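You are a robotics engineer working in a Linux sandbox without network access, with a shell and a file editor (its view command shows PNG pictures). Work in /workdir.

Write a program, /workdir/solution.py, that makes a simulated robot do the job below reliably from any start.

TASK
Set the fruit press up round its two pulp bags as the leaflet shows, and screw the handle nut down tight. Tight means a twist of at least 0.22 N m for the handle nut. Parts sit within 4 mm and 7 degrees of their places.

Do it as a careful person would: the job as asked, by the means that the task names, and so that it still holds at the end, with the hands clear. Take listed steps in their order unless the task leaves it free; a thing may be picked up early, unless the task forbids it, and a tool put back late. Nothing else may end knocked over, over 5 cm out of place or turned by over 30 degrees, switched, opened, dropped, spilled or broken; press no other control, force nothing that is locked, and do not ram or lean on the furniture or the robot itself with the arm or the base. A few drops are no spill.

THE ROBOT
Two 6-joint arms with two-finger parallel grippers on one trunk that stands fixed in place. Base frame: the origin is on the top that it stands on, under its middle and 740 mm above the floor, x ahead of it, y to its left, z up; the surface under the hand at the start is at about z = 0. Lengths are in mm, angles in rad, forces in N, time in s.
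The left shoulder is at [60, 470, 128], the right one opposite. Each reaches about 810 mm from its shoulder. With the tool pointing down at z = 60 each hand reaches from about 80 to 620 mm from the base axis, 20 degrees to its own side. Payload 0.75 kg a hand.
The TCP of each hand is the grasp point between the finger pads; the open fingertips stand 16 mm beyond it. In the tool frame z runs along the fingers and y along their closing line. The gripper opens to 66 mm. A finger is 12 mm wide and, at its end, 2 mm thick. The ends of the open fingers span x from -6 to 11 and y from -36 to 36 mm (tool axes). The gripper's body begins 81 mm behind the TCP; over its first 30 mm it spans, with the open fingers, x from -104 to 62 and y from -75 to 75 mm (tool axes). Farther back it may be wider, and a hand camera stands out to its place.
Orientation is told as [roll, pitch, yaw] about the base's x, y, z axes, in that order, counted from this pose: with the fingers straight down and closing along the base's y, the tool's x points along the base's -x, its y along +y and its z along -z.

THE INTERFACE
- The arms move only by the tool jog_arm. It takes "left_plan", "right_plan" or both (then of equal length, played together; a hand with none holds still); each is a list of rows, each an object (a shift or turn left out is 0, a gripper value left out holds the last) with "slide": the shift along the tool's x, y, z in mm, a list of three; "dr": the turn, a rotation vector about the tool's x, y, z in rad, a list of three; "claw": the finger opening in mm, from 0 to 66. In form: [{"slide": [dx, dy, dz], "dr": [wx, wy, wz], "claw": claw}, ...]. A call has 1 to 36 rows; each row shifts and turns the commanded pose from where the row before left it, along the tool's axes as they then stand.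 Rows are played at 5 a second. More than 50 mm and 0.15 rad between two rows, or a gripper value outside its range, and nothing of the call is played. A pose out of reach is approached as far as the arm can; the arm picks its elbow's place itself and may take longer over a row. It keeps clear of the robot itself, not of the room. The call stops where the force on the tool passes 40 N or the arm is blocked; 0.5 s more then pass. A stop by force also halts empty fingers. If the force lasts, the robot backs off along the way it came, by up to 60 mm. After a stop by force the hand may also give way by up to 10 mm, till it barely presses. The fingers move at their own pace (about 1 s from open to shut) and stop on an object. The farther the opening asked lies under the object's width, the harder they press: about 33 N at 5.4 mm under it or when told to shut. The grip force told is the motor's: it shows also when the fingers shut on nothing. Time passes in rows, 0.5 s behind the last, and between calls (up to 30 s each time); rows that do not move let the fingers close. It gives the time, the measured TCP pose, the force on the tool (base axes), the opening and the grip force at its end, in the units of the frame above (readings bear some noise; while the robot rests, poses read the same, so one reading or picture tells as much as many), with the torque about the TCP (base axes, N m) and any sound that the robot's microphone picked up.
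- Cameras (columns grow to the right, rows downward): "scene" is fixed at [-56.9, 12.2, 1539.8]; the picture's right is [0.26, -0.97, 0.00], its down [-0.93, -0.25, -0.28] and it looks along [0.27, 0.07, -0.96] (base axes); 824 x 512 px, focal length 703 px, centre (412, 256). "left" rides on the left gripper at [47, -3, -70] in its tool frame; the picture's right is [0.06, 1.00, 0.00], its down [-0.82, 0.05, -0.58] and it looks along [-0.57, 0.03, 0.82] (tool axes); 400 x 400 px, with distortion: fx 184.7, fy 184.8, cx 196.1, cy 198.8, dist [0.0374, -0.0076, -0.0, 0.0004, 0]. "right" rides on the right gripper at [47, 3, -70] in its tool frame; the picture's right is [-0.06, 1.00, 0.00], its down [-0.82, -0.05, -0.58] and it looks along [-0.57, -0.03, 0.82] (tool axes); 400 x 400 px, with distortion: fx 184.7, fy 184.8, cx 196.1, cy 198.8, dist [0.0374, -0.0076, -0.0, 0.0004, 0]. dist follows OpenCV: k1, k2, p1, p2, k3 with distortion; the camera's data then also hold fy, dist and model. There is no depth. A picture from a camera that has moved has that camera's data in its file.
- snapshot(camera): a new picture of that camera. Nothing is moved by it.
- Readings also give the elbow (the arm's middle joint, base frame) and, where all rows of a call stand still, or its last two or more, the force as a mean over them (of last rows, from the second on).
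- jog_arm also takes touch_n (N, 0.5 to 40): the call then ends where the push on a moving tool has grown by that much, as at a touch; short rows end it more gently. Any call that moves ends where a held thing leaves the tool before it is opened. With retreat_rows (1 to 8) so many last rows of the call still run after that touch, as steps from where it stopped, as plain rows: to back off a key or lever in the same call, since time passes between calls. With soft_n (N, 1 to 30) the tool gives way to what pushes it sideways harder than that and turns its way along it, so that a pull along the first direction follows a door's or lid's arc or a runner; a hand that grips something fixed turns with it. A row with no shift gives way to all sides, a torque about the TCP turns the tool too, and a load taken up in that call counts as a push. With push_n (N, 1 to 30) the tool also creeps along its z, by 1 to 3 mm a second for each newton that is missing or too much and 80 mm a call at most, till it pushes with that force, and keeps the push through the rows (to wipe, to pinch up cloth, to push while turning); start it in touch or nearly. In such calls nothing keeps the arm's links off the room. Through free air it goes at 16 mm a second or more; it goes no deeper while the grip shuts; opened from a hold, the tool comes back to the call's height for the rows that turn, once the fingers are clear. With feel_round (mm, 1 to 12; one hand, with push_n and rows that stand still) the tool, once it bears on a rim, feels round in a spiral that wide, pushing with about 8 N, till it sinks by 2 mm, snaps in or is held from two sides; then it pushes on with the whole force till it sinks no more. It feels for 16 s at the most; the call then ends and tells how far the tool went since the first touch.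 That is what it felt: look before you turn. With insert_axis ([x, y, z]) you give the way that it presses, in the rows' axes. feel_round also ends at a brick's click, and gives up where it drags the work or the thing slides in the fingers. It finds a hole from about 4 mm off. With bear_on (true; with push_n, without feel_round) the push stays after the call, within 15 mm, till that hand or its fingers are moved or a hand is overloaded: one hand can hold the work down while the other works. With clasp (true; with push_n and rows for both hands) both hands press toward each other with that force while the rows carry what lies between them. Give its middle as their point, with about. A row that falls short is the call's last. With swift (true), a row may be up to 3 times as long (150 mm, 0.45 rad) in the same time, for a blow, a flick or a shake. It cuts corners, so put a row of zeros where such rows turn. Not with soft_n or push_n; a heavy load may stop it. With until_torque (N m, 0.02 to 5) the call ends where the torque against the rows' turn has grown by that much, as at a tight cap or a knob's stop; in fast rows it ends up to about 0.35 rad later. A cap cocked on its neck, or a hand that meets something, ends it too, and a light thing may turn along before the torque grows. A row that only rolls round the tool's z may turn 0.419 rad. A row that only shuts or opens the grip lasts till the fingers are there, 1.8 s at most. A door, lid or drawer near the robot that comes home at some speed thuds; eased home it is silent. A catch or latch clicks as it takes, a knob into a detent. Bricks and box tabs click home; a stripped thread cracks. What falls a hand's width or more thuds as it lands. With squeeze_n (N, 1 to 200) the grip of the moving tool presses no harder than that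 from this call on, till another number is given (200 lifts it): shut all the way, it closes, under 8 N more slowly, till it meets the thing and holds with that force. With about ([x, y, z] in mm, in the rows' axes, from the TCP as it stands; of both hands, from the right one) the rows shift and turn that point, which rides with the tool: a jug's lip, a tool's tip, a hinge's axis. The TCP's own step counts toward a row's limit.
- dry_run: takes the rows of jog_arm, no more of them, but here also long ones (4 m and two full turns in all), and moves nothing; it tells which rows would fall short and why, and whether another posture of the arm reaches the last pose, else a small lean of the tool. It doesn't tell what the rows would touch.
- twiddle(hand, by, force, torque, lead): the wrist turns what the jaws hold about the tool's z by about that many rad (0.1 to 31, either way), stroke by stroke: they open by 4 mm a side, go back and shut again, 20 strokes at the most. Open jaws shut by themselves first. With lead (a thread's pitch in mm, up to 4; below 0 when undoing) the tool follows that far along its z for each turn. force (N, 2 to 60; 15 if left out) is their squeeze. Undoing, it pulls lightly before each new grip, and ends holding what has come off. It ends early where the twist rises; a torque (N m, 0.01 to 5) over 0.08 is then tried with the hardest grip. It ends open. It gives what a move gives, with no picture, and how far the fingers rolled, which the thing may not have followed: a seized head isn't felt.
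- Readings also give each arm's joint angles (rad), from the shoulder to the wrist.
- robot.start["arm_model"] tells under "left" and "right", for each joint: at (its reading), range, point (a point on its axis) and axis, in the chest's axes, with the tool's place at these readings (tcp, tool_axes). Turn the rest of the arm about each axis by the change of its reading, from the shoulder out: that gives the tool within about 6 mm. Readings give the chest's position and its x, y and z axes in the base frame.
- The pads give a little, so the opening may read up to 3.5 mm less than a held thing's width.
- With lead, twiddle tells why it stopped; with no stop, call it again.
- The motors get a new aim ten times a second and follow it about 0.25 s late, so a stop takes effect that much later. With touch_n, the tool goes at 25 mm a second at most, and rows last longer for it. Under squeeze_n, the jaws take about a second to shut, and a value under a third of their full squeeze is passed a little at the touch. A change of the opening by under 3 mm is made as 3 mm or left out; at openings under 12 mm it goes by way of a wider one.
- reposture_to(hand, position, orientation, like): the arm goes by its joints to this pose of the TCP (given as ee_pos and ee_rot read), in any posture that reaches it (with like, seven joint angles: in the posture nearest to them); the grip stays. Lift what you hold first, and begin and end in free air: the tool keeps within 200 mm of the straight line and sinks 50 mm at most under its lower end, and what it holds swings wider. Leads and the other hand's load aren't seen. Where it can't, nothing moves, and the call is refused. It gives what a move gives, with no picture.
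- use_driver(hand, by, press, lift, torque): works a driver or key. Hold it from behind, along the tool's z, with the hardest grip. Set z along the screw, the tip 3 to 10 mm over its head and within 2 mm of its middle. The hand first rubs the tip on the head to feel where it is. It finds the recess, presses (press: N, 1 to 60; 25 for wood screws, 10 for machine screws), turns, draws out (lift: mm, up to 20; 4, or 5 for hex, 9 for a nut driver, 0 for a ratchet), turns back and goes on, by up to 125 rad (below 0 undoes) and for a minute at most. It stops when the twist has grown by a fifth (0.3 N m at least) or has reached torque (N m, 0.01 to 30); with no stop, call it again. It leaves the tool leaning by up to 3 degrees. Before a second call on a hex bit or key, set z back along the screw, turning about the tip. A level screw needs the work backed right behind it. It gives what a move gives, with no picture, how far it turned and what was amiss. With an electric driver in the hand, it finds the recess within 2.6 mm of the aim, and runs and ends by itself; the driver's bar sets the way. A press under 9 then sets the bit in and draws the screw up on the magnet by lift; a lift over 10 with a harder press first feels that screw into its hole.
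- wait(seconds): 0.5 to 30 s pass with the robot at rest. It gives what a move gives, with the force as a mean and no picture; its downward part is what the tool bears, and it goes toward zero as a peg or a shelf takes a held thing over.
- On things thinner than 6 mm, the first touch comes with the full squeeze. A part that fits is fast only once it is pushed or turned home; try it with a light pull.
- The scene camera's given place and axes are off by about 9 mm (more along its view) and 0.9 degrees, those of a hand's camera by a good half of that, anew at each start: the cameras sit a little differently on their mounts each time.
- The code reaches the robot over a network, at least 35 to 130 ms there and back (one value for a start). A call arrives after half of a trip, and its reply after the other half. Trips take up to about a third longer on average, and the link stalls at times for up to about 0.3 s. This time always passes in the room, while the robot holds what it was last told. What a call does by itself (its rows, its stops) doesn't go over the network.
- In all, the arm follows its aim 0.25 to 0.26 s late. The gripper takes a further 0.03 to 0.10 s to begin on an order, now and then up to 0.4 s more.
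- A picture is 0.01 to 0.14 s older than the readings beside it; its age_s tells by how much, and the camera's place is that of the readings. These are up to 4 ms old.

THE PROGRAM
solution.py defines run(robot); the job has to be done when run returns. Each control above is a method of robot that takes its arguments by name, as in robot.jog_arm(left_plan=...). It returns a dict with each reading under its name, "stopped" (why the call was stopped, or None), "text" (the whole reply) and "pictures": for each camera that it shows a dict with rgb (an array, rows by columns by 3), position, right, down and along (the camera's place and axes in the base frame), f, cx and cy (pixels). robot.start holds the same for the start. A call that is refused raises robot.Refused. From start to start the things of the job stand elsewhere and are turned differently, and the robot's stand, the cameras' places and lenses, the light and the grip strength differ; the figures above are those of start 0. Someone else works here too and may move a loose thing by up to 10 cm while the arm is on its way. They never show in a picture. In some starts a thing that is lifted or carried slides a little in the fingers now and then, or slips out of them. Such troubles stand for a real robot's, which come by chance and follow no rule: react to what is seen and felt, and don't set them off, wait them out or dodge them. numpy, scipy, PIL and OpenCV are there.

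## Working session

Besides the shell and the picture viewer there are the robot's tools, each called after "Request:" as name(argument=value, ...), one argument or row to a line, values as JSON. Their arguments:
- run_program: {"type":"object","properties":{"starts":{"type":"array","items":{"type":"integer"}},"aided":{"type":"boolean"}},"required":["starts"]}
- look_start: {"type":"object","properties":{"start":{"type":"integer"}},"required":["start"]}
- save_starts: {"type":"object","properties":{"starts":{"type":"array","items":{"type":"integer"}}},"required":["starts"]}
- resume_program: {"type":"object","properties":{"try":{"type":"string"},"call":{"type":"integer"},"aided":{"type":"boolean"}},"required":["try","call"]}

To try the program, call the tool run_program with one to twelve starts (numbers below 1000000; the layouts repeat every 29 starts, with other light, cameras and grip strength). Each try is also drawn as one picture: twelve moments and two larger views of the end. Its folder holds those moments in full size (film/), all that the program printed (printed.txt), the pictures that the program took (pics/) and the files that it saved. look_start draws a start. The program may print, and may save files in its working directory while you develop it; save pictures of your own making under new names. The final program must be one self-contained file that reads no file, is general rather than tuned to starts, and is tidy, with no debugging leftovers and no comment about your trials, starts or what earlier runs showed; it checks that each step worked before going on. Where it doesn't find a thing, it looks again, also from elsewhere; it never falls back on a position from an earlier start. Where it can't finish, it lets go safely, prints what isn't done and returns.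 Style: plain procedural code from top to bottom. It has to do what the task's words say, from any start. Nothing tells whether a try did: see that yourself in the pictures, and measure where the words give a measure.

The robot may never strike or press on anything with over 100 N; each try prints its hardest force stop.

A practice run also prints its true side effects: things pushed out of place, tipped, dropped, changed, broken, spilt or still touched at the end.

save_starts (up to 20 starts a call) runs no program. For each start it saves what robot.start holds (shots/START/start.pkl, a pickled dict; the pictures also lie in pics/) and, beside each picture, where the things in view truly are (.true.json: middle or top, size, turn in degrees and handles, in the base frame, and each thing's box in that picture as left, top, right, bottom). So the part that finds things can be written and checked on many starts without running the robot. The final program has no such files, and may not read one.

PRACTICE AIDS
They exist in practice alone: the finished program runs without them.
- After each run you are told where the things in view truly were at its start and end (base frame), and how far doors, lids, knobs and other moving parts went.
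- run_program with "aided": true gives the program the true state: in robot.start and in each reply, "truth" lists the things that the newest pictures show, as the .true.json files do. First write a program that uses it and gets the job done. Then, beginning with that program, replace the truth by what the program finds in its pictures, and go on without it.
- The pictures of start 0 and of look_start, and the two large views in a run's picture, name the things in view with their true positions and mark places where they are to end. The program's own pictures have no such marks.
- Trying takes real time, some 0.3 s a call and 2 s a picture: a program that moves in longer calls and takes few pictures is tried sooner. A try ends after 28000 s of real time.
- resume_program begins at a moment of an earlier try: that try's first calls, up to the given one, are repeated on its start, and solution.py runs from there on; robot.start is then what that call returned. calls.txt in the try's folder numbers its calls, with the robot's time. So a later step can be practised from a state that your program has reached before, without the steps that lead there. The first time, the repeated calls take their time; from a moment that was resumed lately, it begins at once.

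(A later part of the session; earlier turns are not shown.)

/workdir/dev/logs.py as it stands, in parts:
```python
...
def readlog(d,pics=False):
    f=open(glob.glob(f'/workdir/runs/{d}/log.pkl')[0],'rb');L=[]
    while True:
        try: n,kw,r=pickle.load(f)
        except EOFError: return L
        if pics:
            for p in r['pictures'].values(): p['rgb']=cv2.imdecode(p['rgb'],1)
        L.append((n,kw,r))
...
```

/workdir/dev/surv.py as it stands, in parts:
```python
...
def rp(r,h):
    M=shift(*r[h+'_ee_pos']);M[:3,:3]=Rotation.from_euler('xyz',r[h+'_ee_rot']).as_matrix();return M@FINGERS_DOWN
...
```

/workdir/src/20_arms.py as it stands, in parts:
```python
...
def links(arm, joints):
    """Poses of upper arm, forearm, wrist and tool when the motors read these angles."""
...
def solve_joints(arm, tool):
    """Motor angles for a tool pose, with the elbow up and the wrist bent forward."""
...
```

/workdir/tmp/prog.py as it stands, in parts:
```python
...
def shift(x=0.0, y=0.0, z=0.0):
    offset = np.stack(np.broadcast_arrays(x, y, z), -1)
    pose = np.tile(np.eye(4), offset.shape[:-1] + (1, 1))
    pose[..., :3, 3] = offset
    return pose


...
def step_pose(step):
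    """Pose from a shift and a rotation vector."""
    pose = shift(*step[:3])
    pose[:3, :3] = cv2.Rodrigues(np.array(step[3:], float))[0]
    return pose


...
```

```bash
cd /workdir && cat > tmp/w6.py <<'E'
import sys;sys.path.insert(0,'dev')
from logs import *
out=[]
for d in sorted(glob.glob('runs/01[24]_start*')):
    d=d[5:];L=readlog(d)
    for h,s in (('left',-1),('right',1)):
        a=Record(sense=s,stand=shift(60,-470.*s,128),offsets=np.zeros(6));p=L[0][2]
        for i,(n,kw,r) in enumerate(L):
            if n!='jog_arm': continue
            if h+'_plan' in kw:
                M=rp(p,h);q0=solve_joints(a,M);c=[]
                for row in kw[h+'_plan']: M=M@step_pose(np.r_[row.get('slide',[0]*3),row.get('dr',[0]*3)]);c.append(solve_joints(a,M))
                c=np.array(c);q=solve_joints(a,rp(r,h))
                u,f,wr,t=links(a,q0);R=lambda x:norm((x-u)[:2,3])
                gf,wd=p[h+'_gripper_force'],p[h+'_grip_width']
                m=0 if gf<3 else .3 if abs(wd-17.7)<2 else .3 if abs(wd-39.8)<1.5 and gf<20 else .05
                idx=(.56*R(f)+.85*(R(f)+R(wr))/2+.85*R(t@shift(z=-110))+m*R(t))*.00981
                k=min(3,len(c)-1)
                if c[k,1]<q0[1]-.03 and idx>10.6: out.append((idx,d,i,h,m,len(c),q0[1:3],(c[k,1]-q0[1])*1000,(c[-1,1]-q[1])*1000,bool(r['stopped'])))
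            p=r
for o in sorted(out,key=lambda o:-o[0])[:45]: print('%.1f'%o[0],*o[1:7],'%.0f %.0f'%o[7:9],o[9] or '')
E
python tmp/w6.py
```

```text
12.0 014_start6 62 right 0.3 6 [1.01 0.67] -48 -30 
12.0 012_start6 62 right 0.3 6 [1.01 0.68] -34 -33 
12.0 014_start14 116 right 0.3 13 [0.83 0.64] -73 -40 
12.0 012_start6 63 right 0.3 36 [1.  0.6] -219 -1076 True
12.0 014_start6 64 right 0.3 36 [0.99 0.57] -262 -1042 True
11.9 012_start0 128 right 0.3 11 [0.81 0.69] -59 -27 
11.8 014_start3 171 right 0.3 13 [0.84 0.57] -75 -33 
11.8 014_start6 65 right 0.3 13 [0.98 0.71] -139 7 
11.8 012_start3 127 right 0.3 3 [0.83 0.57] -31 -24 
11.7 012_start3 133 right 0.3 12 [0.81 0.62] -59 -29 
11.6 012_start0 124 right 0.3 15 [0.94 0.64] -252 24 
11.3 014_start14 96 right 0.3 2 [0.73 0.74] -49 -37 
11.2 014_start6 421 left 0.05 6 [1.07 0.68] -50 -18 
11.2 014_start15 205 right 0.3 10 [0.73 0.71] -74 -36 
11.2 014_start15 88 right 0.3 11 [0.72 0.71] -72 -38 
11.2 014_start6 422 left 0.05 29 [1.03 0.64] -236 45 
11.1 014_start6 70 right 0.3 2 [0.72 1.17] -39 -39 
11.0 014_start6 104 right 0.3 6 [0.73 1.23] -65 -42 
10.9 014_start14 376 right 0.05 6 [1.12 0.66] -68 -20 
10.9 014_start6 106 right 0.3 36 [0.67 1.18] -230 52 
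10.9 014_start14 377 right 0.05 22 [1.06 0.66] -219 45 
10.8 014_start6 413 left 0 13 [1.1  0.78] -98 -32 
10.8 014_start3 140 right 0.3 1 [0.62 0.95] -35 -35 
10.7 012_start0 96 right 0.3 4 [0.6  0.91] -34 -34 
10.7 012_start4 400 left 0.05 30 [0.96 0.53] -278 11 
10.7 012_start4 101 right 0.3 10 [0.63 0.87] -44 3 
```

```bash
cd /workdir && wc -l src/*.py && cat src/10_geometry.py src/20_arms.py src/30_parts.py
```

```text
   81 src/10_geometry.py
   92 src/20_arms.py
  200 src/30_parts.py
  289 src/40_vision.py
  281 src/50_search.py
  169 src/60_room.py
  130 src/70_motion.py
  315 src/80_plan.py
   93 src/85_survey.py
  182 src/90_handle.py
   63 src/99_run.py
 1895 total
"""Builds the fruit press round its two pulp bags and screws the handle nut down.

The hand cameras find the parts and calibrate both arms on them. Each part is then looked at,
picked up, measured in the fingers, lowered to its place and looked at again.
Lengths are in mm and angles in rad; a pose is a 4 x 4 matrix in the base frame.
"""
from types import SimpleNamespace as Record

import cv2
import numpy as np
from numpy.linalg import inv, norm
from scipy.linalg import block_diag
from scipy.optimize import linear_sum_assignment
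from scipy.sparse.csgraph import dijkstra
from scipy.spatial import cKDTree
from scipy.spatial.transform import Rotation

DEG = np.pi / 180
X, Y, Z = 0, 1, 2


# ---------------------------------------------------------------- poses

def turn(axis, angle):
    """Rotation about a coordinate axis; an array of angles gives an array of poses."""
    angle = np.asarray(angle, float)
    pose = np.tile(np.eye(4), angle.shape + (1, 1))
    i, j = (axis + 1) % 3, (axis + 2) % 3
    pose[..., i, i] = pose[..., j, j] = np.cos(angle)
    pose[..., j, i] = np.sin(angle)
    pose[..., i, j] = -np.sin(angle)
    return pose


def shift(x=0.0, y=0.0, z=0.0):
    offset = np.stack(np.broadcast_arrays(x, y, z), -1)
    pose = np.tile(np.eye(4), offset.shape[:-1] + (1, 1))
    pose[..., :3, 3] = offset
    return pose


def apply(pose, points):
    return points @ pose[..., :3, :3].swapaxes(-1, -2) + pose[..., None, :3, 3]


def step_pose(step):
    """Pose from a shift and a rotation vector."""
    pose = shift(*step[:3])
    pose[:3, :3] = cv2.Rodrigues(np.array(step[3:], float))[0]
    return pose


def pose_step(pose):
    return np.r_[pose[:3, 3], Rotation.from_matrix(pose[:3, :3]).as_rotvec()]


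def twists(pose):
    """Turns a small step in the pose's own axes into a twist about the base's origin."""
    rotation = pose[:3, :3]
    matrix = block_diag(rotation, rotation)
    matrix[:3, 3:] = np.cross(pose[:3, 3], rotation.T).T
    return matrix


def heading(pose):
    return np.arctan2(pose[Y, X], pose[X, X])


def wrap(angle):
    return (angle + np.pi) % (2 * np.pi) - np.pi


def unit(vectors):
    return vectors / (norm(vectors, axis=-1, keepdims=True) + 1e-12)


def spread(x, y, z, roll, pitch, yaw):
    """Uncertainty of a pose in its own axes, from mm and degrees."""
    return np.diag([x, y, z, roll * DEG, pitch * DEG, yaw * DEG])


# ---------------------------------------------------------------- the arms' geometry

UPPER_ARM, FOREARM, WRIST_TO_TCP = (59.55, 300.0), 300.0, 199.8
JOINT_LOW = np.array([-2.6, -1.6, 0.42, -2.95, 0.27, -2.95])
JOINT_HIGH = np.array([2.6, 1.15, 2.9, 2.95, 2.1, 2.95])
FINGERS_DOWN = turn(Y, np.pi)
FLANGE = turn(Y, np.pi / 2)
WIDE_OPEN = 66.0


def links(arm, joints):
    """Poses of upper arm, forearm, wrist and tool when the motors read these angles."""
    q = np.moveaxis(joints + arm.offsets, -1, 0)
    upper = arm.stand @ turn(Z, arm.sense * q[0]) @ turn(Y, q[1])
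    fore = upper @ shift(UPPER_ARM[0], 0, UPPER_ARM[1]) @ turn(Y, q[2] - np.pi / 2)
    wrist = fore @ shift(FOREARM) @ turn(X, arm.sense * q[3]) @ turn(Y, q[4])
    tool = wrist @ shift(WRIST_TO_TCP) @ turn(X, arm.sense * q[5]) @ FLANGE
    return upper, fore, wrist, tool


def tool_pose(arm, joints):
    return links(arm, joints)[3]


def solve_joints(arm, tool):
    """Motor angles for a tool pose, with the elbow up and the wrist bent forward."""
    tool = inv(arm.stand) @ tool
    wrist = tool[..., :3, 3] - WRIST_TO_TCP * tool[..., :3, Z]
    upper, crank = np.hypot(*UPPER_ARM), np.arctan2(*UPPER_ARM)
    cosine = ((wrist ** 2).sum(-1) - upper ** 2 - FOREARM ** 2) / (2 * upper * FOREARM)
    bend = np.arccos(np.clip(cosine, -1, 1))
    waist = np.arctan2(wrist[..., Y], wrist[..., X])
    shoulder = (np.arctan2(norm(wrist[..., :2], axis=-1), wrist[..., Z]) - crank
                - np.arctan2(FOREARM * np.sin(bend), upper + FOREARM * np.cos(bend)))
    rest = turn(Y, np.pi / 2 - shoulder - bend - crank) @ turn(Z, -waist) @ tool @ FLANGE.T
    return np.stack([arm.sense * waist, shoulder, bend + crank,
                     arm.sense * np.arctan2(rest[..., Y, X], -rest[..., Z, X]),
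                     np.arccos(np.clip(rest[..., X, X], -1, 1)),
                     arm.sense * np.arctan2(rest[..., X, Y], rest[..., X, Z])], -1) - arm.offsets


def reach(arm, tool):
    """Like solve_joints, but nan where a joint would leave its range."""
    joints = solve_joints(arm, tool)
    within = ((joints >= JOINT_LOW) & (joints <= JOINT_HIGH)).all(-1, keepdims=True)
    return np.where(within, joints, np.nan)


def joint_twists(arm, joints):
    upper, fore, wrist, _ = links(arm, joints)
    axes = np.array([arm.sense * arm.stand[:3, Z], upper[:3, Y], fore[:3, Y],
                     arm.sense * fore[:3, X], wrist[:3, Y], arm.sense * wrist[:3, X]])
    points = np.array([link[:3, 3] for link in (upper, upper, fore, wrist, wrist, wrist)])
    return np.c_[np.cross(points, axes), axes].T


def leaning(azimuth, tilt, roll=0.0):
    """A tool that points along the azimuth, tilted from straight down; camera below at roll 0."""
    return turn(Z, azimuth) @ turn(Y, -np.asarray(tilt)) @ FINGERS_DOWN @ turn(Z, roll)


def finger_section(z):
    """A finger's extent at this z of the tool: from and to along x, and outward from its pad."""
    return [np.interp(z, [-62, -42, -25, -4, 16], values) for values in (
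        [-31, -23, -15.5, -8, -1], [31, 23, 17.3, 13.1, 9.1], [4, 4, 2, 0, 0],
        [27, 27, 19, 10, 1.5])]


def corners(xs, ys, zs):
    return np.array([(x, y, z) for x in xs for y in ys for z in zs], float)


HAND_BOXES = [((-32, 32), (-75, 75), (-112, -81)), ((-30, 30), (-35, 35), (-175, -112)),
              ((44, 62), (-12, 12), (-86, -62)), ((-110, -60), (-21, 21), (-135, -95)),
              ((-60, -30), (-15, 15), (-140, -110))]


def arm_pieces(arm, joints, opening):
    """The arm as convex pieces, each given by its corners in the base frame."""
    upper, fore, _, tool = links(arm, joints)
    pieces = [corners(*box) for box in HAND_BOXES]
    for side in (1, -1):
        for span in ((16, -4), (-4, -25), (-25, -42), (-42, -66)):
            pieces.append(np.vstack([
                corners((low, high), side * (opening / 2 + np.array([inner, outer])), [z])
                for z, (low, high, inner, outer) in zip(span, map(finger_section, span))]))
    return [apply(tool, piece) for piece in pieces] + [
        apply(fore, corners((-30, 330), (-36, 36), (-28, 28))),
        apply(upper, corners((-30, 70), (-45, 45), (0, 330))),
        apply(arm.stand, corners((-100, 100), (-100, 100), (-128, 20)))]


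# ---------------------------------------------------------------- the shapes of the things

def outline(points, z):
    return np.c_[np.array(points, float), np.full(len(points), float(z))]


def circle(radius, z, count=24, centre=(0, 0), start=0.0):
    angles = start + np.arange(count) * 2 * np.pi / count
    return outline(radius * np.c_[np.cos(angles), np.sin(angles)] + centre, z)


def oblong(half_x, half_y, z, centre=(0, 0)):
    return outline(np.array([[1, 1], [-1, 1], [-1, -1], [1, -1]]) * (half_x, half_y) + centre, z)


def arc(radius, half_angle, count):
    angles = np.linspace(-half_angle, half_angle, count)
    return radius * np.c_[np.cos(angles), np.sin(angles)]


def loft(rings, hollow=False):
    """Vertices and triangles of the solid through these rings; a hollow one closes on itself."""
    count, levels = len(rings[0]), len(rings)
    here, ahead = np.arange(count), np.roll(np.arange(count), -1)
    faces = []
    for level in range(levels if hollow else levels - 1):
        low, high = level * count, (level + 1) % levels * count
        faces += [np.c_[low + here, low + ahead, high + ahead],
                  np.c_[low + here, high + ahead, high + here]]
    if not hollow:
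        hub, top = np.full(count, levels * count), (levels - 1) * count
        faces += [np.c_[hub, ahead, here], np.c_[hub + 1, top + here, top + ahead]]
        rings = list(rings) + [rings[0].mean(0), rings[-1].mean(0)]
    return np.vstack(rings), np.vstack(faces)


def lathe(profile, count=24, centre=(0, 0), hollow=False, start=0.0):
    return loft([circle(radius, z, count, centre, start) for radius, z in profile], hollow)


def box(half_x, half_y, low, high, centre=(0, 0)):
    return loft([oblong(half_x, half_y, z, centre) for z in (low, high)])


def moved(pose, solid):
    return apply(pose, solid[0]), solid[1]


def rod(start, end, radius):
    """A round bar between two points of the x-z plane."""
    run = np.subtract(end, start)
    return moved(shift(start[0], 0, start[1]) @ turn(Y, np.arctan2(*run)),
                 lathe([(radius, 0), (radius, norm(run))], 10))


def skin_points(triangles, spacing):
    """Points all over the triangles, about so far apart."""
    points = []
    for triangle in triangles:
        sides = norm(np.roll(triangle, 1, 0) - np.roll(triangle, 2, 0), axis=1)
        apex, first, second = np.roll(triangle, -sides.argmin(), 0)
        across = np.linspace(first, second, int(2 * sides.min() / spacing) + 2)
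        along = np.linspace(0, 1, int(2 * sides.max() / spacing) + 2)[:, None, None]
        points.append((apex + along * (across - apex)).reshape(-1, 3))
    points = np.vstack(points)
    cells = np.round(points / spacing).astype(int) @ [1 << 24, 1 << 12, 1]
    return points[np.unique(cells, return_index=True)[1]]


def make_shape(colour, solids, marks=(), crease=0.85, spacing=2.5):
    """Faces, edges and skin of a thing; marks are outlines drawn on faces that look up."""
    triangles, edges = [], []
    for vertices, faces in solids:
        corner = vertices[faces]
        normals = unit(np.cross(corner[:, 1] - corner[:, 0], corner[:, 2] - corner[:, 0]))
        ends = np.vstack([faces[:, [0, 1]], faces[:, [1, 2]], faces[:, [2, 0]]])
        order = np.argsort(ends.min(1) * len(vertices) + ends.max(1), kind="stable")
        one, other = normals[order[0::2] % len(faces)], normals[order[1::2] % len(faces)]
        edge = np.concatenate([vertices[ends[order[0::2]]], one[:, None], other[:, None]], 1)
        edges.append(edge[(one * other).sum(1) < 0.9999])
        triangles.append(corner)
    for mark in marks:
        up = np.tile([0, 0, 1.0], (len(mark), 1))
        edges.append(np.stack([mark, np.roll(mark, -1, 0), up, up], 1))
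    triangles, edges = np.vstack(triangles), np.vstack(edges)
    bend = (edges[:, 2] * edges[:, 3]).sum(1)
    skin = skin_points(triangles, spacing)
    low, high = triangles.min((0, 1)), triangles.max((0, 1))
    return Record(colour=colour, triangles=triangles, edges=edges, drawn=bend > 0.9999,
                  sharp=(bend < crease) | (bend > 0.9999), skin=skin, low=low, high=high,
                  middle=(low + high) / 2, radius=norm(skin - (low + high) / 2, axis=1).max())


SPINDLE = [(7.5, 56), (7.5, 245), (5.2, 253)]
RACK_FLOOR = 8.0


def spindle_shape():
    return make_shape("grey", [lathe(SPINDLE, 12)], crease=0.75)


def base_shape():
    solids = [lathe([(102.5, 38.1), (112, 67.1), (106.9, 67.1), (99.1, 49)], 48),
              lathe(SPINDLE, 12), box(10, 20, 49, 56.2), rod((-105, 44.5), (-132, 39), 6.8)]
    for leg in turn(Z, np.arange(3) * 120 * DEG):
        solids += [moved(leg, lathe([(16, 0), (16, 5.5)], 16, (112.6, 0))),
                   moved(leg, rod((114.7, 6), (89.4, 42), 9))]
    return make_shape("red", solids, crease=0.75)


def floor_shape():
    octagon = [(apothem / np.cos(np.pi / 8), z)
               for apothem, z in ((59.5, 6), (58, 21.8), (55.35, 21.8), (55.35, 6))]
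    wedge = loft([outline([(63.7, -tip), (74.4, -heel), (74.4, heel), (63.7, tip)], z)
                  for tip, heel, z in ((3.07, 7.35, 6), (1.44, 5.83, 21.75))])
    solids = [lathe([(80, 0), (80, 24), (76, 24), (73.55, 6)], 48),
              lathe(octagon, 8, hollow=True, start=np.pi / 8)]
    solids += [moved(turn(Z, (k + 0.5) * np.pi / 4), wedge) for k in range(8)]
    solids += [box(8.6, 15.2, 6, 16.5, (0, y)) for y in (-38.7, 38.7)]
    return make_shape("grey", solids, [oblong(10.4, 20.6, 6.02)])


def stave_shape():
    return make_shape("wood", [loft([
        outline(np.r_[arc(radius, np.arcsin(21 / radius), 7), [(60, 21), (60, -21)]] - (66.5, 0), z)
        for radius, z in ((73, 0), (73, 94), (69.2, 94.01), (69.2, 112), (66, 120))])])


def bag_shape():
    return make_shape("purple", [loft([
        outline(arc(radius, np.arccos(flat / radius), 15) - (31, 0), z)
        for radius, flat, z in ((49.2, 12, 0), (51.7, 11.2, 6.5), (51.2, 11.2, 87.6),
                                (48.1, 12.1, 91.5))])], crease=-2)


def hoop_shape():
    ring = lathe([(72.8, 0), (72.8, 17.6), (70.8, 17.6), (70.8, 0)], 48, hollow=True)
    return make_shape("dark", [ring] + [box(5.5, 11, 0.8, 17.2, (0, y)) for y in (-82.5, 82.5)])


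def board_shape():
    rim = arc(58.5, np.arccos(0.84 / 58.5), 19)
    stations = [0, 6, 12, 18]
    notch = np.c_[np.interp(range(19), stations, [0.84, 9.5, 9.5, 0.84]),
                  np.interp(range(19), stations, [-9.7, -9.7, 9.7, 9.7])]
    slab = loft([np.array([(*inner, 0), (*inner, 15.6), (*outer, 15.6), (*outer, 0)])
                 for inner, outer in zip(notch, rim)])
    pegs = [lathe([(4.9, 15.6), (4.9, 36), (2.7, 40)], 12, (24, y)) for y in (-26, 26)]
    return make_shape("wood", [moved(shift(-29.5), solid) for solid in [slab] + pegs], crease=0.8)


def block_shape():
    return make_shape("wood", [box(41, 12, 0, 34)],
                      [circle(5.5, 34.01, 16, (x, 0)) for x in (-24, 24)])


def plate_shape():
    return make_shape("green", [box(20, 52, 0, 21.8)], [circle(8.6, 21.81, 16)])


def washer_shape():
    return make_shape("brass", [lathe([(20.6, 0), (20.6, 11), (9, 11), (9, 0)], hollow=True)])


def nut_shape():
    solids = [lathe([(17.5, 0), (17.5, 33.7), (8.3, 33.7), (8.3, 0)], hollow=True)]
    ball = [(9.2 * np.sin(a), 16 - 9.2 * np.cos(a)) for a in np.linspace(0.2, np.pi - 0.2, 7)]
    for side in (1, -1):
        solids += [rod((side * 15, 16), (side * 56, 16), 5), lathe(ball, 12, (side * 56, 0))]
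    return make_shape("red", solids, crease=0.6)


def rack_shape():
    return make_shape("wood", [box(50, 144.9, 0, RACK_FLOOR)] + [
        box(4.2, 145, 0, 28.3, (x, 0)) for x in (-46.2, -22.2, 22.2, 46.2)], spacing=4)


def leaflet_shape():
    return make_shape("pale", [moved(turn(Y, 29.5 * DEG), box(1, 211, 1, 305))], spacing=6)


# How to make each shape, how many there are, and after how many degrees it looks the same again.
KINDS = {kind: Record(make=make, count=count, period=period) for kind, make, count, period in (
    ("base", base_shape, 1, 360), ("rack", rack_shape, 1, 180), ("leaflet", leaflet_shape, 1, 360),
    ("floor", floor_shape, 1, 180), ("bag", bag_shape, 2, 360), ("hoop", hoop_shape, 1, 180),
    ("plate", plate_shape, 1, 180), ("washer", washer_shape, 1, 15), ("nut", nut_shape, 1, 180),
    ("stave", stave_shape, 8, 360), ("board", board_shape, 2, 360), ("block", block_shape, 2, 180),
    ("spindle", spindle_shape, 0, 15))}

# The ways in which things lie that have fallen over: an axis and the degrees turned about it.
FALLEN = {"stave": [(Y, -90), (Y, 90)]}


def stances(kind, shape):
    """The poses in which a thing rests on the table at the origin, the upright one first."""
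    poses = [turn(axis, angle * DEG) @ shift(*-shape.middle) for axis, angle in FALLEN.get(kind, [])]
    return np.array([np.eye(4)] + [shift(z=-apply(pose, shape.skin)[:, Z].min()) @ pose
                                   for pose in poses])
```

```bash
cd /workdir && cat src/60_room.py src/70_motion.py
```

```text
# ---------------------------------------------------------------- keeping clear

BACK_WALL, SIDE_WALLS, FAR = 795.0, 800.0, 60.0
PARKED = np.array([0.1, -0.8, 1.9, 0, 1.6, 0])
JOINT_LEVERS = np.array([500, 450, 350, 140, 200, 110.0])


def box_balls(sides, cell):
    """Balls (x, y, z, radius) that fill a box."""
    counts = [max(1, round((high - low) / cell)) for low, high in sides]
    centres = corners(*[np.linspace(*side, 2 * n + 1)[1::2] for side, n in zip(sides, counts)])
    return np.c_[centres, np.full(len(centres), 0.5 * norm(np.ptp(sides, axis=1) / counts))]


def finger_balls():
    balls = []
    for z in (14.5, 11.5, 8, 3.5, -2, -9, -17, -27, -39, -53, -68):
        low, high, inner, outer = finger_section(z)
        radius = (outer - inner) / 2 + 0.6
        balls += [(x, (inner + outer) / 2, z, radius)
                  for x in np.linspace(low + 0.8 * radius, high - 0.8 * radius, 3)]
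    return np.array(balls)


FINGER = finger_balls()
BODY = np.vstack([box_balls(sides, 26) for sides in HAND_BOXES])
HAND = np.vstack([FINGER, FINGER * (1, -1, 1, 1), BODY])
HAND_SPREAD = np.outer(np.repeat([0.5, -0.5, 0], [len(FINGER), len(FINGER), len(BODY)]), (0, 1, 0))
FORE_BALLS = np.array([(x, 0, 0, 42) for x in range(0, 331, 30)], float)
UPPER_BALLS = np.array([(max(0, z - 240), 0, z, 52) for z in range(180, 301, 40)], float)
RADII = np.r_[HAND[:, 3], FORE_BALLS[:, 3], UPPER_BALLS[:, 3]]


def hand_centres(opening):
    return HAND[:, :3] + np.multiply.outer(opening, HAND_SPREAD)


def ball_centres(arm, joints, opening):
    upper, fore, _, tool = links(arm, joints)
    return np.concatenate([apply(tool, hand_centres(opening)), apply(fore, FORE_BALLS[:, :3]),
                           apply(upper, UPPER_BALLS[:, :3])], -2)


def arm_skin(arm, joints, opening):
    """Points all over the arm in one posture or several."""
    directions = unit(np.delete(corners(*[(-1, 0, 1)] * 3), 13, 0))
    centres = ball_centres(arm, joints, opening)
    return (centres[..., None, :] + RADII[:, None, None] * directions).reshape(-1, 3)


def fixtures():
    """Points all over the arms' pedestals and the camera post between them."""
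    solids = [lathe([(55, 0), (55, 50), (30, 60), (30, 700)])]
    solids += [lathe([(108, 0), (108, 30), (68, 35), (68, 135)], centre=(60, y)) for y in (470, -470)]
    return np.vstack([skin_points(vertices[faces], 6) for vertices, faces in solids])


def other_arm(w, arm):
    return w.arms[arm is w.arms[0]]


def make_room(w, without=(), extra=()):
    """All that stands on the table, but for some things, and with some more points."""
    points = [apply(thing.pose, thing.shape.skin) for thing in w.things
              if not thing.held and not any(thing is item for item in without)]
    return cKDTree(np.vstack([w.fixtures, *points, *extra]), 32, False, balanced_tree=False)


def room_round(w, arm):
    """The room as this arm finds it, with the other arm in it."""
    other = other_arm(w, arm)
    extra = [arm_skin(other, other.joints, other.opening)]
    if other.load:
        extra.append(apply(other.load.pose, other.load.shape.skin))
    return make_room(w, extra=extra)


def ball_gaps(room, centres, radii, far):
    """How far each ball is from the room, the table and the walls, up to far."""
    gaps = np.empty(centres.shape[:-1])
    for group in (radii < 13, (radii >= 13) & (radii < 35), radii >= 35):
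        if group.any():
            gaps[..., group] = room.query(centres[..., group, :], eps=0.03,
                                          distance_upper_bound=far + radii[group].max())[0]
    planes = np.minimum(BACK_WALL - centres[..., X], SIDE_WALLS - abs(centres[..., Y]))
    return np.minimum(np.minimum(gaps, np.minimum(planes, centres[..., Z] + 2.5)) - radii, far)


def clearance(room, arm, joints, opening, load=None, far=FAR):
    """The least gap between the arm, with a load given by points in its tool's frame, and all else."""
    centres = ball_centres(arm, joints, opening)
    gaps = ball_gaps(room, centres, RADII, far).min(-1)
    bulky = np.flatnonzero((HAND[:, 3] > 10) & (HAND[:, Z] > -130))[::2]
    points, radii = centres[..., bulky, :], RADII[bulky]
    if load is not None:
        carried, size = apply(tool_pose(arm, joints), load), np.full(len(load), 3.0)
        gaps = np.minimum(gaps, ball_gaps(room, carried, size, far).min(-1))
        points, radii = np.concatenate([points, carried[..., ::4, :]], -2), np.r_[radii, size[::4]]
    limbs = np.r_[len(HAND):len(HAND) + 9:2, len(RADII) - len(UPPER_BALLS):len(RADII)]
    own = norm(points[..., None, :] - centres[..., None, limbs, :], axis=-1)
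    return np.minimum(gaps, 2 * (own - radii[:, None] - RADII[limbs] + 8).min((-1, -2)))


def load_points(arm):
    if not arm.load:
        return None
    skin = arm.load.shape.skin
    cells = np.round(skin / 13).astype(int) @ [1 << 24, 1 << 12, 1]
    return apply(arm.grip, skin[np.unique(cells, return_index=True)[1]])


def way_points(arm, goal, extra):
    """Postures above the straight way to the goal, and extra ones scattered round it."""
    direct = np.linspace(arm.joints, goal, 5)
    tools = tool_pose(arm, direct)
    inward = unit((arm.stand - tools)[:, :2, 3]).T
    lifted = [reach(arm, shift(*(back * inward), up) @ tools)
              for up in (60, 130, 210) for back in (0, 90, 190)]
    drawn = [reach(arm, tools[[0, -1]] @ shift(z=-back)) for back in (40, 100)]
    folded = [direct + share * (PARKED - direct) * (0, 1, 1, 0, 0.5, 0) for share in (0.2, 0.5, 1)]
    nodes = np.vstack(lifted + drawn + folded)
    nodes = nodes[~np.isnan(nodes[:, 0])]
    random = np.random.default_rng(extra)
    scattered = random.choice(np.vstack([nodes, direct, direct]), extra) + random.normal(
        size=(extra, 6)) * random.uniform(10, 70, (extra, 1)) / JOINT_LEVERS
    return np.vstack([nodes, np.clip(scattered, JOINT_LOW, JOINT_HIGH)])


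def find_route(w, arm, goal):
    """A way to the goal that keeps high and wide of all things, as joint angles and gaps, or None."""
    room, load = room_round(w, arm), load_points(arm)
    ends = np.array([arm.joints, goal])
    end_gaps = clearance(room, arm, ends, arm.opening, load)

    def toll(joints):
        gaps = clearance(room, arm, joints, arm.opening, load)
        away = norm((joints[:, None] - ends) * JOINT_LEVERS, axis=-1)
        needed = np.minimum((end_gaps - 2 + 0.12 * away).min(1), 14)
        points = HAND[:1, :3] if load is None else load
        height = apply(tool_pose(arm, joints), points)[..., Z].min(-1)
        cost = 1 + 8 * (1 - gaps / FAR) ** 3 + np.clip(170 - height, 0, None) / 25
        return np.where(gaps > needed, cost, np.inf), gaps

    for extra in (0, 60, 200):
        nodes = np.vstack([ends, way_points(arm, goal, extra)])
        tolls = toll(nodes)[0]
        lengths = norm((nodes[:, None] - nodes) * JOINT_LEVERS, axis=-1) + 1e-3
        costs, legs = lengths * (tolls[:, None] + tolls) / 2 + 40, {}
        best, route = np.inf, None
        while len(legs) < (150 if route is None else 25):
            total, previous = dijkstra(costs, indices=1, return_predecessors=True)
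            if best <= 1.1 * total[0]:
                break
            stops = [0]
            while stops[-1] != 1:
                stops.append(previous[stops[-1]])
            chain = list(zip(stops, stops[1:]))
            for a, b in set(chain) - set(legs):
                joints = np.linspace(nodes[a], nodes[b], int(lengths[a, b] / 18) + 2)[1:]
                cost, gaps = toll(joints)
                legs[a, b] = np.c_[joints, gaps]
                costs[a, b] = costs[b, a] = lengths[a, b] * cost.mean() + 40
            if sum(costs[leg] for leg in chain) < best:
                best, route = sum(costs[leg] for leg in chain), np.vstack([legs[leg] for leg in chain])
        if route is not None:
            return route[:, :6], route[:, 6]
    return None


# ---------------------------------------------------------------- moving the arms

# Per joint, in rad: the lag from friction, and what each mm of the hand's lever adds to it and to the sag.
FRICTION_LAG = np.array([2.8, -1.8, 2.5, 2.5, 3, 2]) / 1e3
FRICTION_GROWTH = np.array([0, 3.1, 1.5, 0, 0, 0]) / 1e5
SAG_GROWTH = np.array([0, 3.7, 3, 0, 0, 0]) / 1e5
TURN_LEVER = 333.0


def tool_reading(reply, arm):
    pose = shift(*reply[arm.name + "_ee_pos"])
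    pose[:3, :3] = Rotation.from_euler("xyz", reply[arm.name + "_ee_rot"]).as_matrix()
    return pose @ FINGERS_DOWN


def set_joints(arm, joints):
    arm.joints, arm.tool = joints, tool_pose(arm, joints)
    if arm.load:
        arm.load.pose = arm.tool @ arm.grip


def take_readings(w, reply):
    for arm in w.arms:
        set_joints(arm, solve_joints(arm.told, tool_reading(reply, arm)))
        arm.opening = float(reply[arm.name + "_grip_width"])
        arm.force = np.array(reply[arm.name + "_ft_force"])


def jog(w, arm, rows, **options):
    """Plays the rows, and checks that nothing stopped them and that the load is still there."""
    for first in range(0, len(rows), 36):
        reply = w.robot.jog_arm(**{arm.name + "_plan": rows[first:first + 36]}, **options)
        take_readings(w, reply)
        if reply["stopped"]:
            arm.lead = np.array([0, 1, 1, 0, 0, 0.0])
        if arm.load and (arm.opening < arm.held_width / 2 or "left the tool" in str(reply["stopped"])):
            lost, arm.load = arm.load, None
            w.things = [thing for thing in w.things if thing is not lost]
            raise RuntimeError(f"a {lost.kind} slipped out of the {arm.name} hand")
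        if reply["stopped"]:
            raise RuntimeError(f"the {arm.name} arm was stopped: {reply['stopped']}")


def set_fingers(w, arm, opening, **options):
    jog(w, arm, [{"claw": float(opening)}], **options)


def straight(start, end, spacing=8):
    """Poses along the straight way from one pose to another, without the first."""
    step = pose_step(inv(start) @ end)
    count = int(max(norm(step[:3]), TURN_LEVER * norm(step[3:])) / spacing) + 1
    return np.array([start @ step_pose(step * (k + 1) / count) for k in range(count)])


def aims_for(arm, joints):
    """Tool poses that lead the soft arm through these postures against its weight and friction."""
    upper, fore, _, tool = links(arm.told, joints)
    levers = np.zeros_like(joints)
    for k, link in ((1, upper), (2, fore)):
        levers[:, k] = norm((tool @ shift(z=-110) - link)[:, :2, 3], axis=1)
    bands = np.maximum(FRICTION_LAG + FRICTION_GROWTH * levers, 0.002)
    leads = [arm.lead]
    for change in np.diff(joints, axis=0):
        leads.append(np.clip(leads[-1] + change / 0.002, -1, 1))
    arm.lead = leads[-1]
    return tool_pose(arm.told, joints + bands * leads - SAG_GROWTH * levers)


def drive(w, arm, path, pace, opening=None):
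    """Runs the arm through these joint angles at so many mm a row."""
    path = np.vstack([arm.joints, path])
    tools = tool_pose(arm.told, path)
    steps = np.array([pose_step(step) for step in inv(tools[:-1]) @ tools[1:]])
    lengths = np.max([norm(steps[:, :3], axis=1), TURN_LEVER * norm(steps[:, 3:], axis=1),
                      230 * abs(np.diff(path, axis=0)).max(1)], 0) + 1e-6
    along = np.r_[0, np.cumsum(lengths)]
    fine = np.linspace(0, along[-1], 200)
    speed = np.interp(fine, along[1:], np.broadcast_to(pace, lengths.shape))
    speed[[0, -1]] = np.minimum(speed[[0, -1]], 2)
    speed = np.sqrt((speed ** 2 + 24 * abs(fine[:, None] - fine)).min(1))
    clock = np.r_[0, np.cumsum(np.diff(fine) * 2 / (speed[1:] + speed[:-1]))]
    marks = np.interp(np.linspace(0, clock[-1], int(clock[-1]) + 2), clock, fine)
    joints = np.stack([np.interp(marks, along, angles) for angles in path.T], 1)
    aims = aims_for(arm, joints)
    aims = np.vstack([aims[:1]] + [straight(*pair, 49.5) for pair in zip(aims, aims[1:])])
    rows = [{"slide": step[:3].tolist(), "dr": step[3:].tolist()}
            for step in map(pose_step, inv(aims[:-1]) @ aims[1:])]
    if opening is not None:
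        rows[-min(len(rows), 6)]["claw"] = float(opening)
    jog(w, arm, rows)


def glide(w, arm, tool, pace=10, opening=None):
    drive(w, arm, solve_joints(arm, straight(arm.tool, tool)), pace, opening)


def misfit(tool, goal, points):
    """How far the worst of these points of the tool is from its goal; the height counts less."""
    return norm((apply(tool, points) - apply(goal, points)) * (1, 1, 0.45), axis=1).max()


def settle(w, arm, tool, tolerance, points=corners([4], [-25, 25], [16])):
    """Corrects the soft arm until the given points of the tool are within the tolerance."""
    for attempt in range(8):
        error = misfit(arm.tool, tool, points)
        if error < tolerance * (1 + attempt / 8):
            return
        glide(w, arm, arm.tool @ step_pose(pose_step(inv(arm.tool) @ tool) * (1 - 0.6 / (1 + error))), 6)


def travel(w, arm, goal, opening=None):
    """Takes the arm to the goal by a clear way, parking the other arm if it bars all ways."""
    if norm((goal - arm.joints) * JOINT_LEVERS) < (40 if goal is PARKED else 2):
        return set_fingers(w, arm, opening) if opening else None
    route = find_route(w, arm, goal)
    if route is None and goal is not PARKED:
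        travel(w, other_arm(w, arm), PARKED)
        route = find_route(w, arm, goal)
    if route is None:
        raise RuntimeError(f"the {arm.name} arm finds no clear way")
    drive(w, arm, route[0], np.clip(0.9 * route[1], 8, 38), opening)


def look(w, arm):
    picture = w.robot.snapshot(camera=arm.name)["pictures"][arm.name]
    view = make_view(w, arm, picture)
    set_joints(arm, view.joints)
    return view
```

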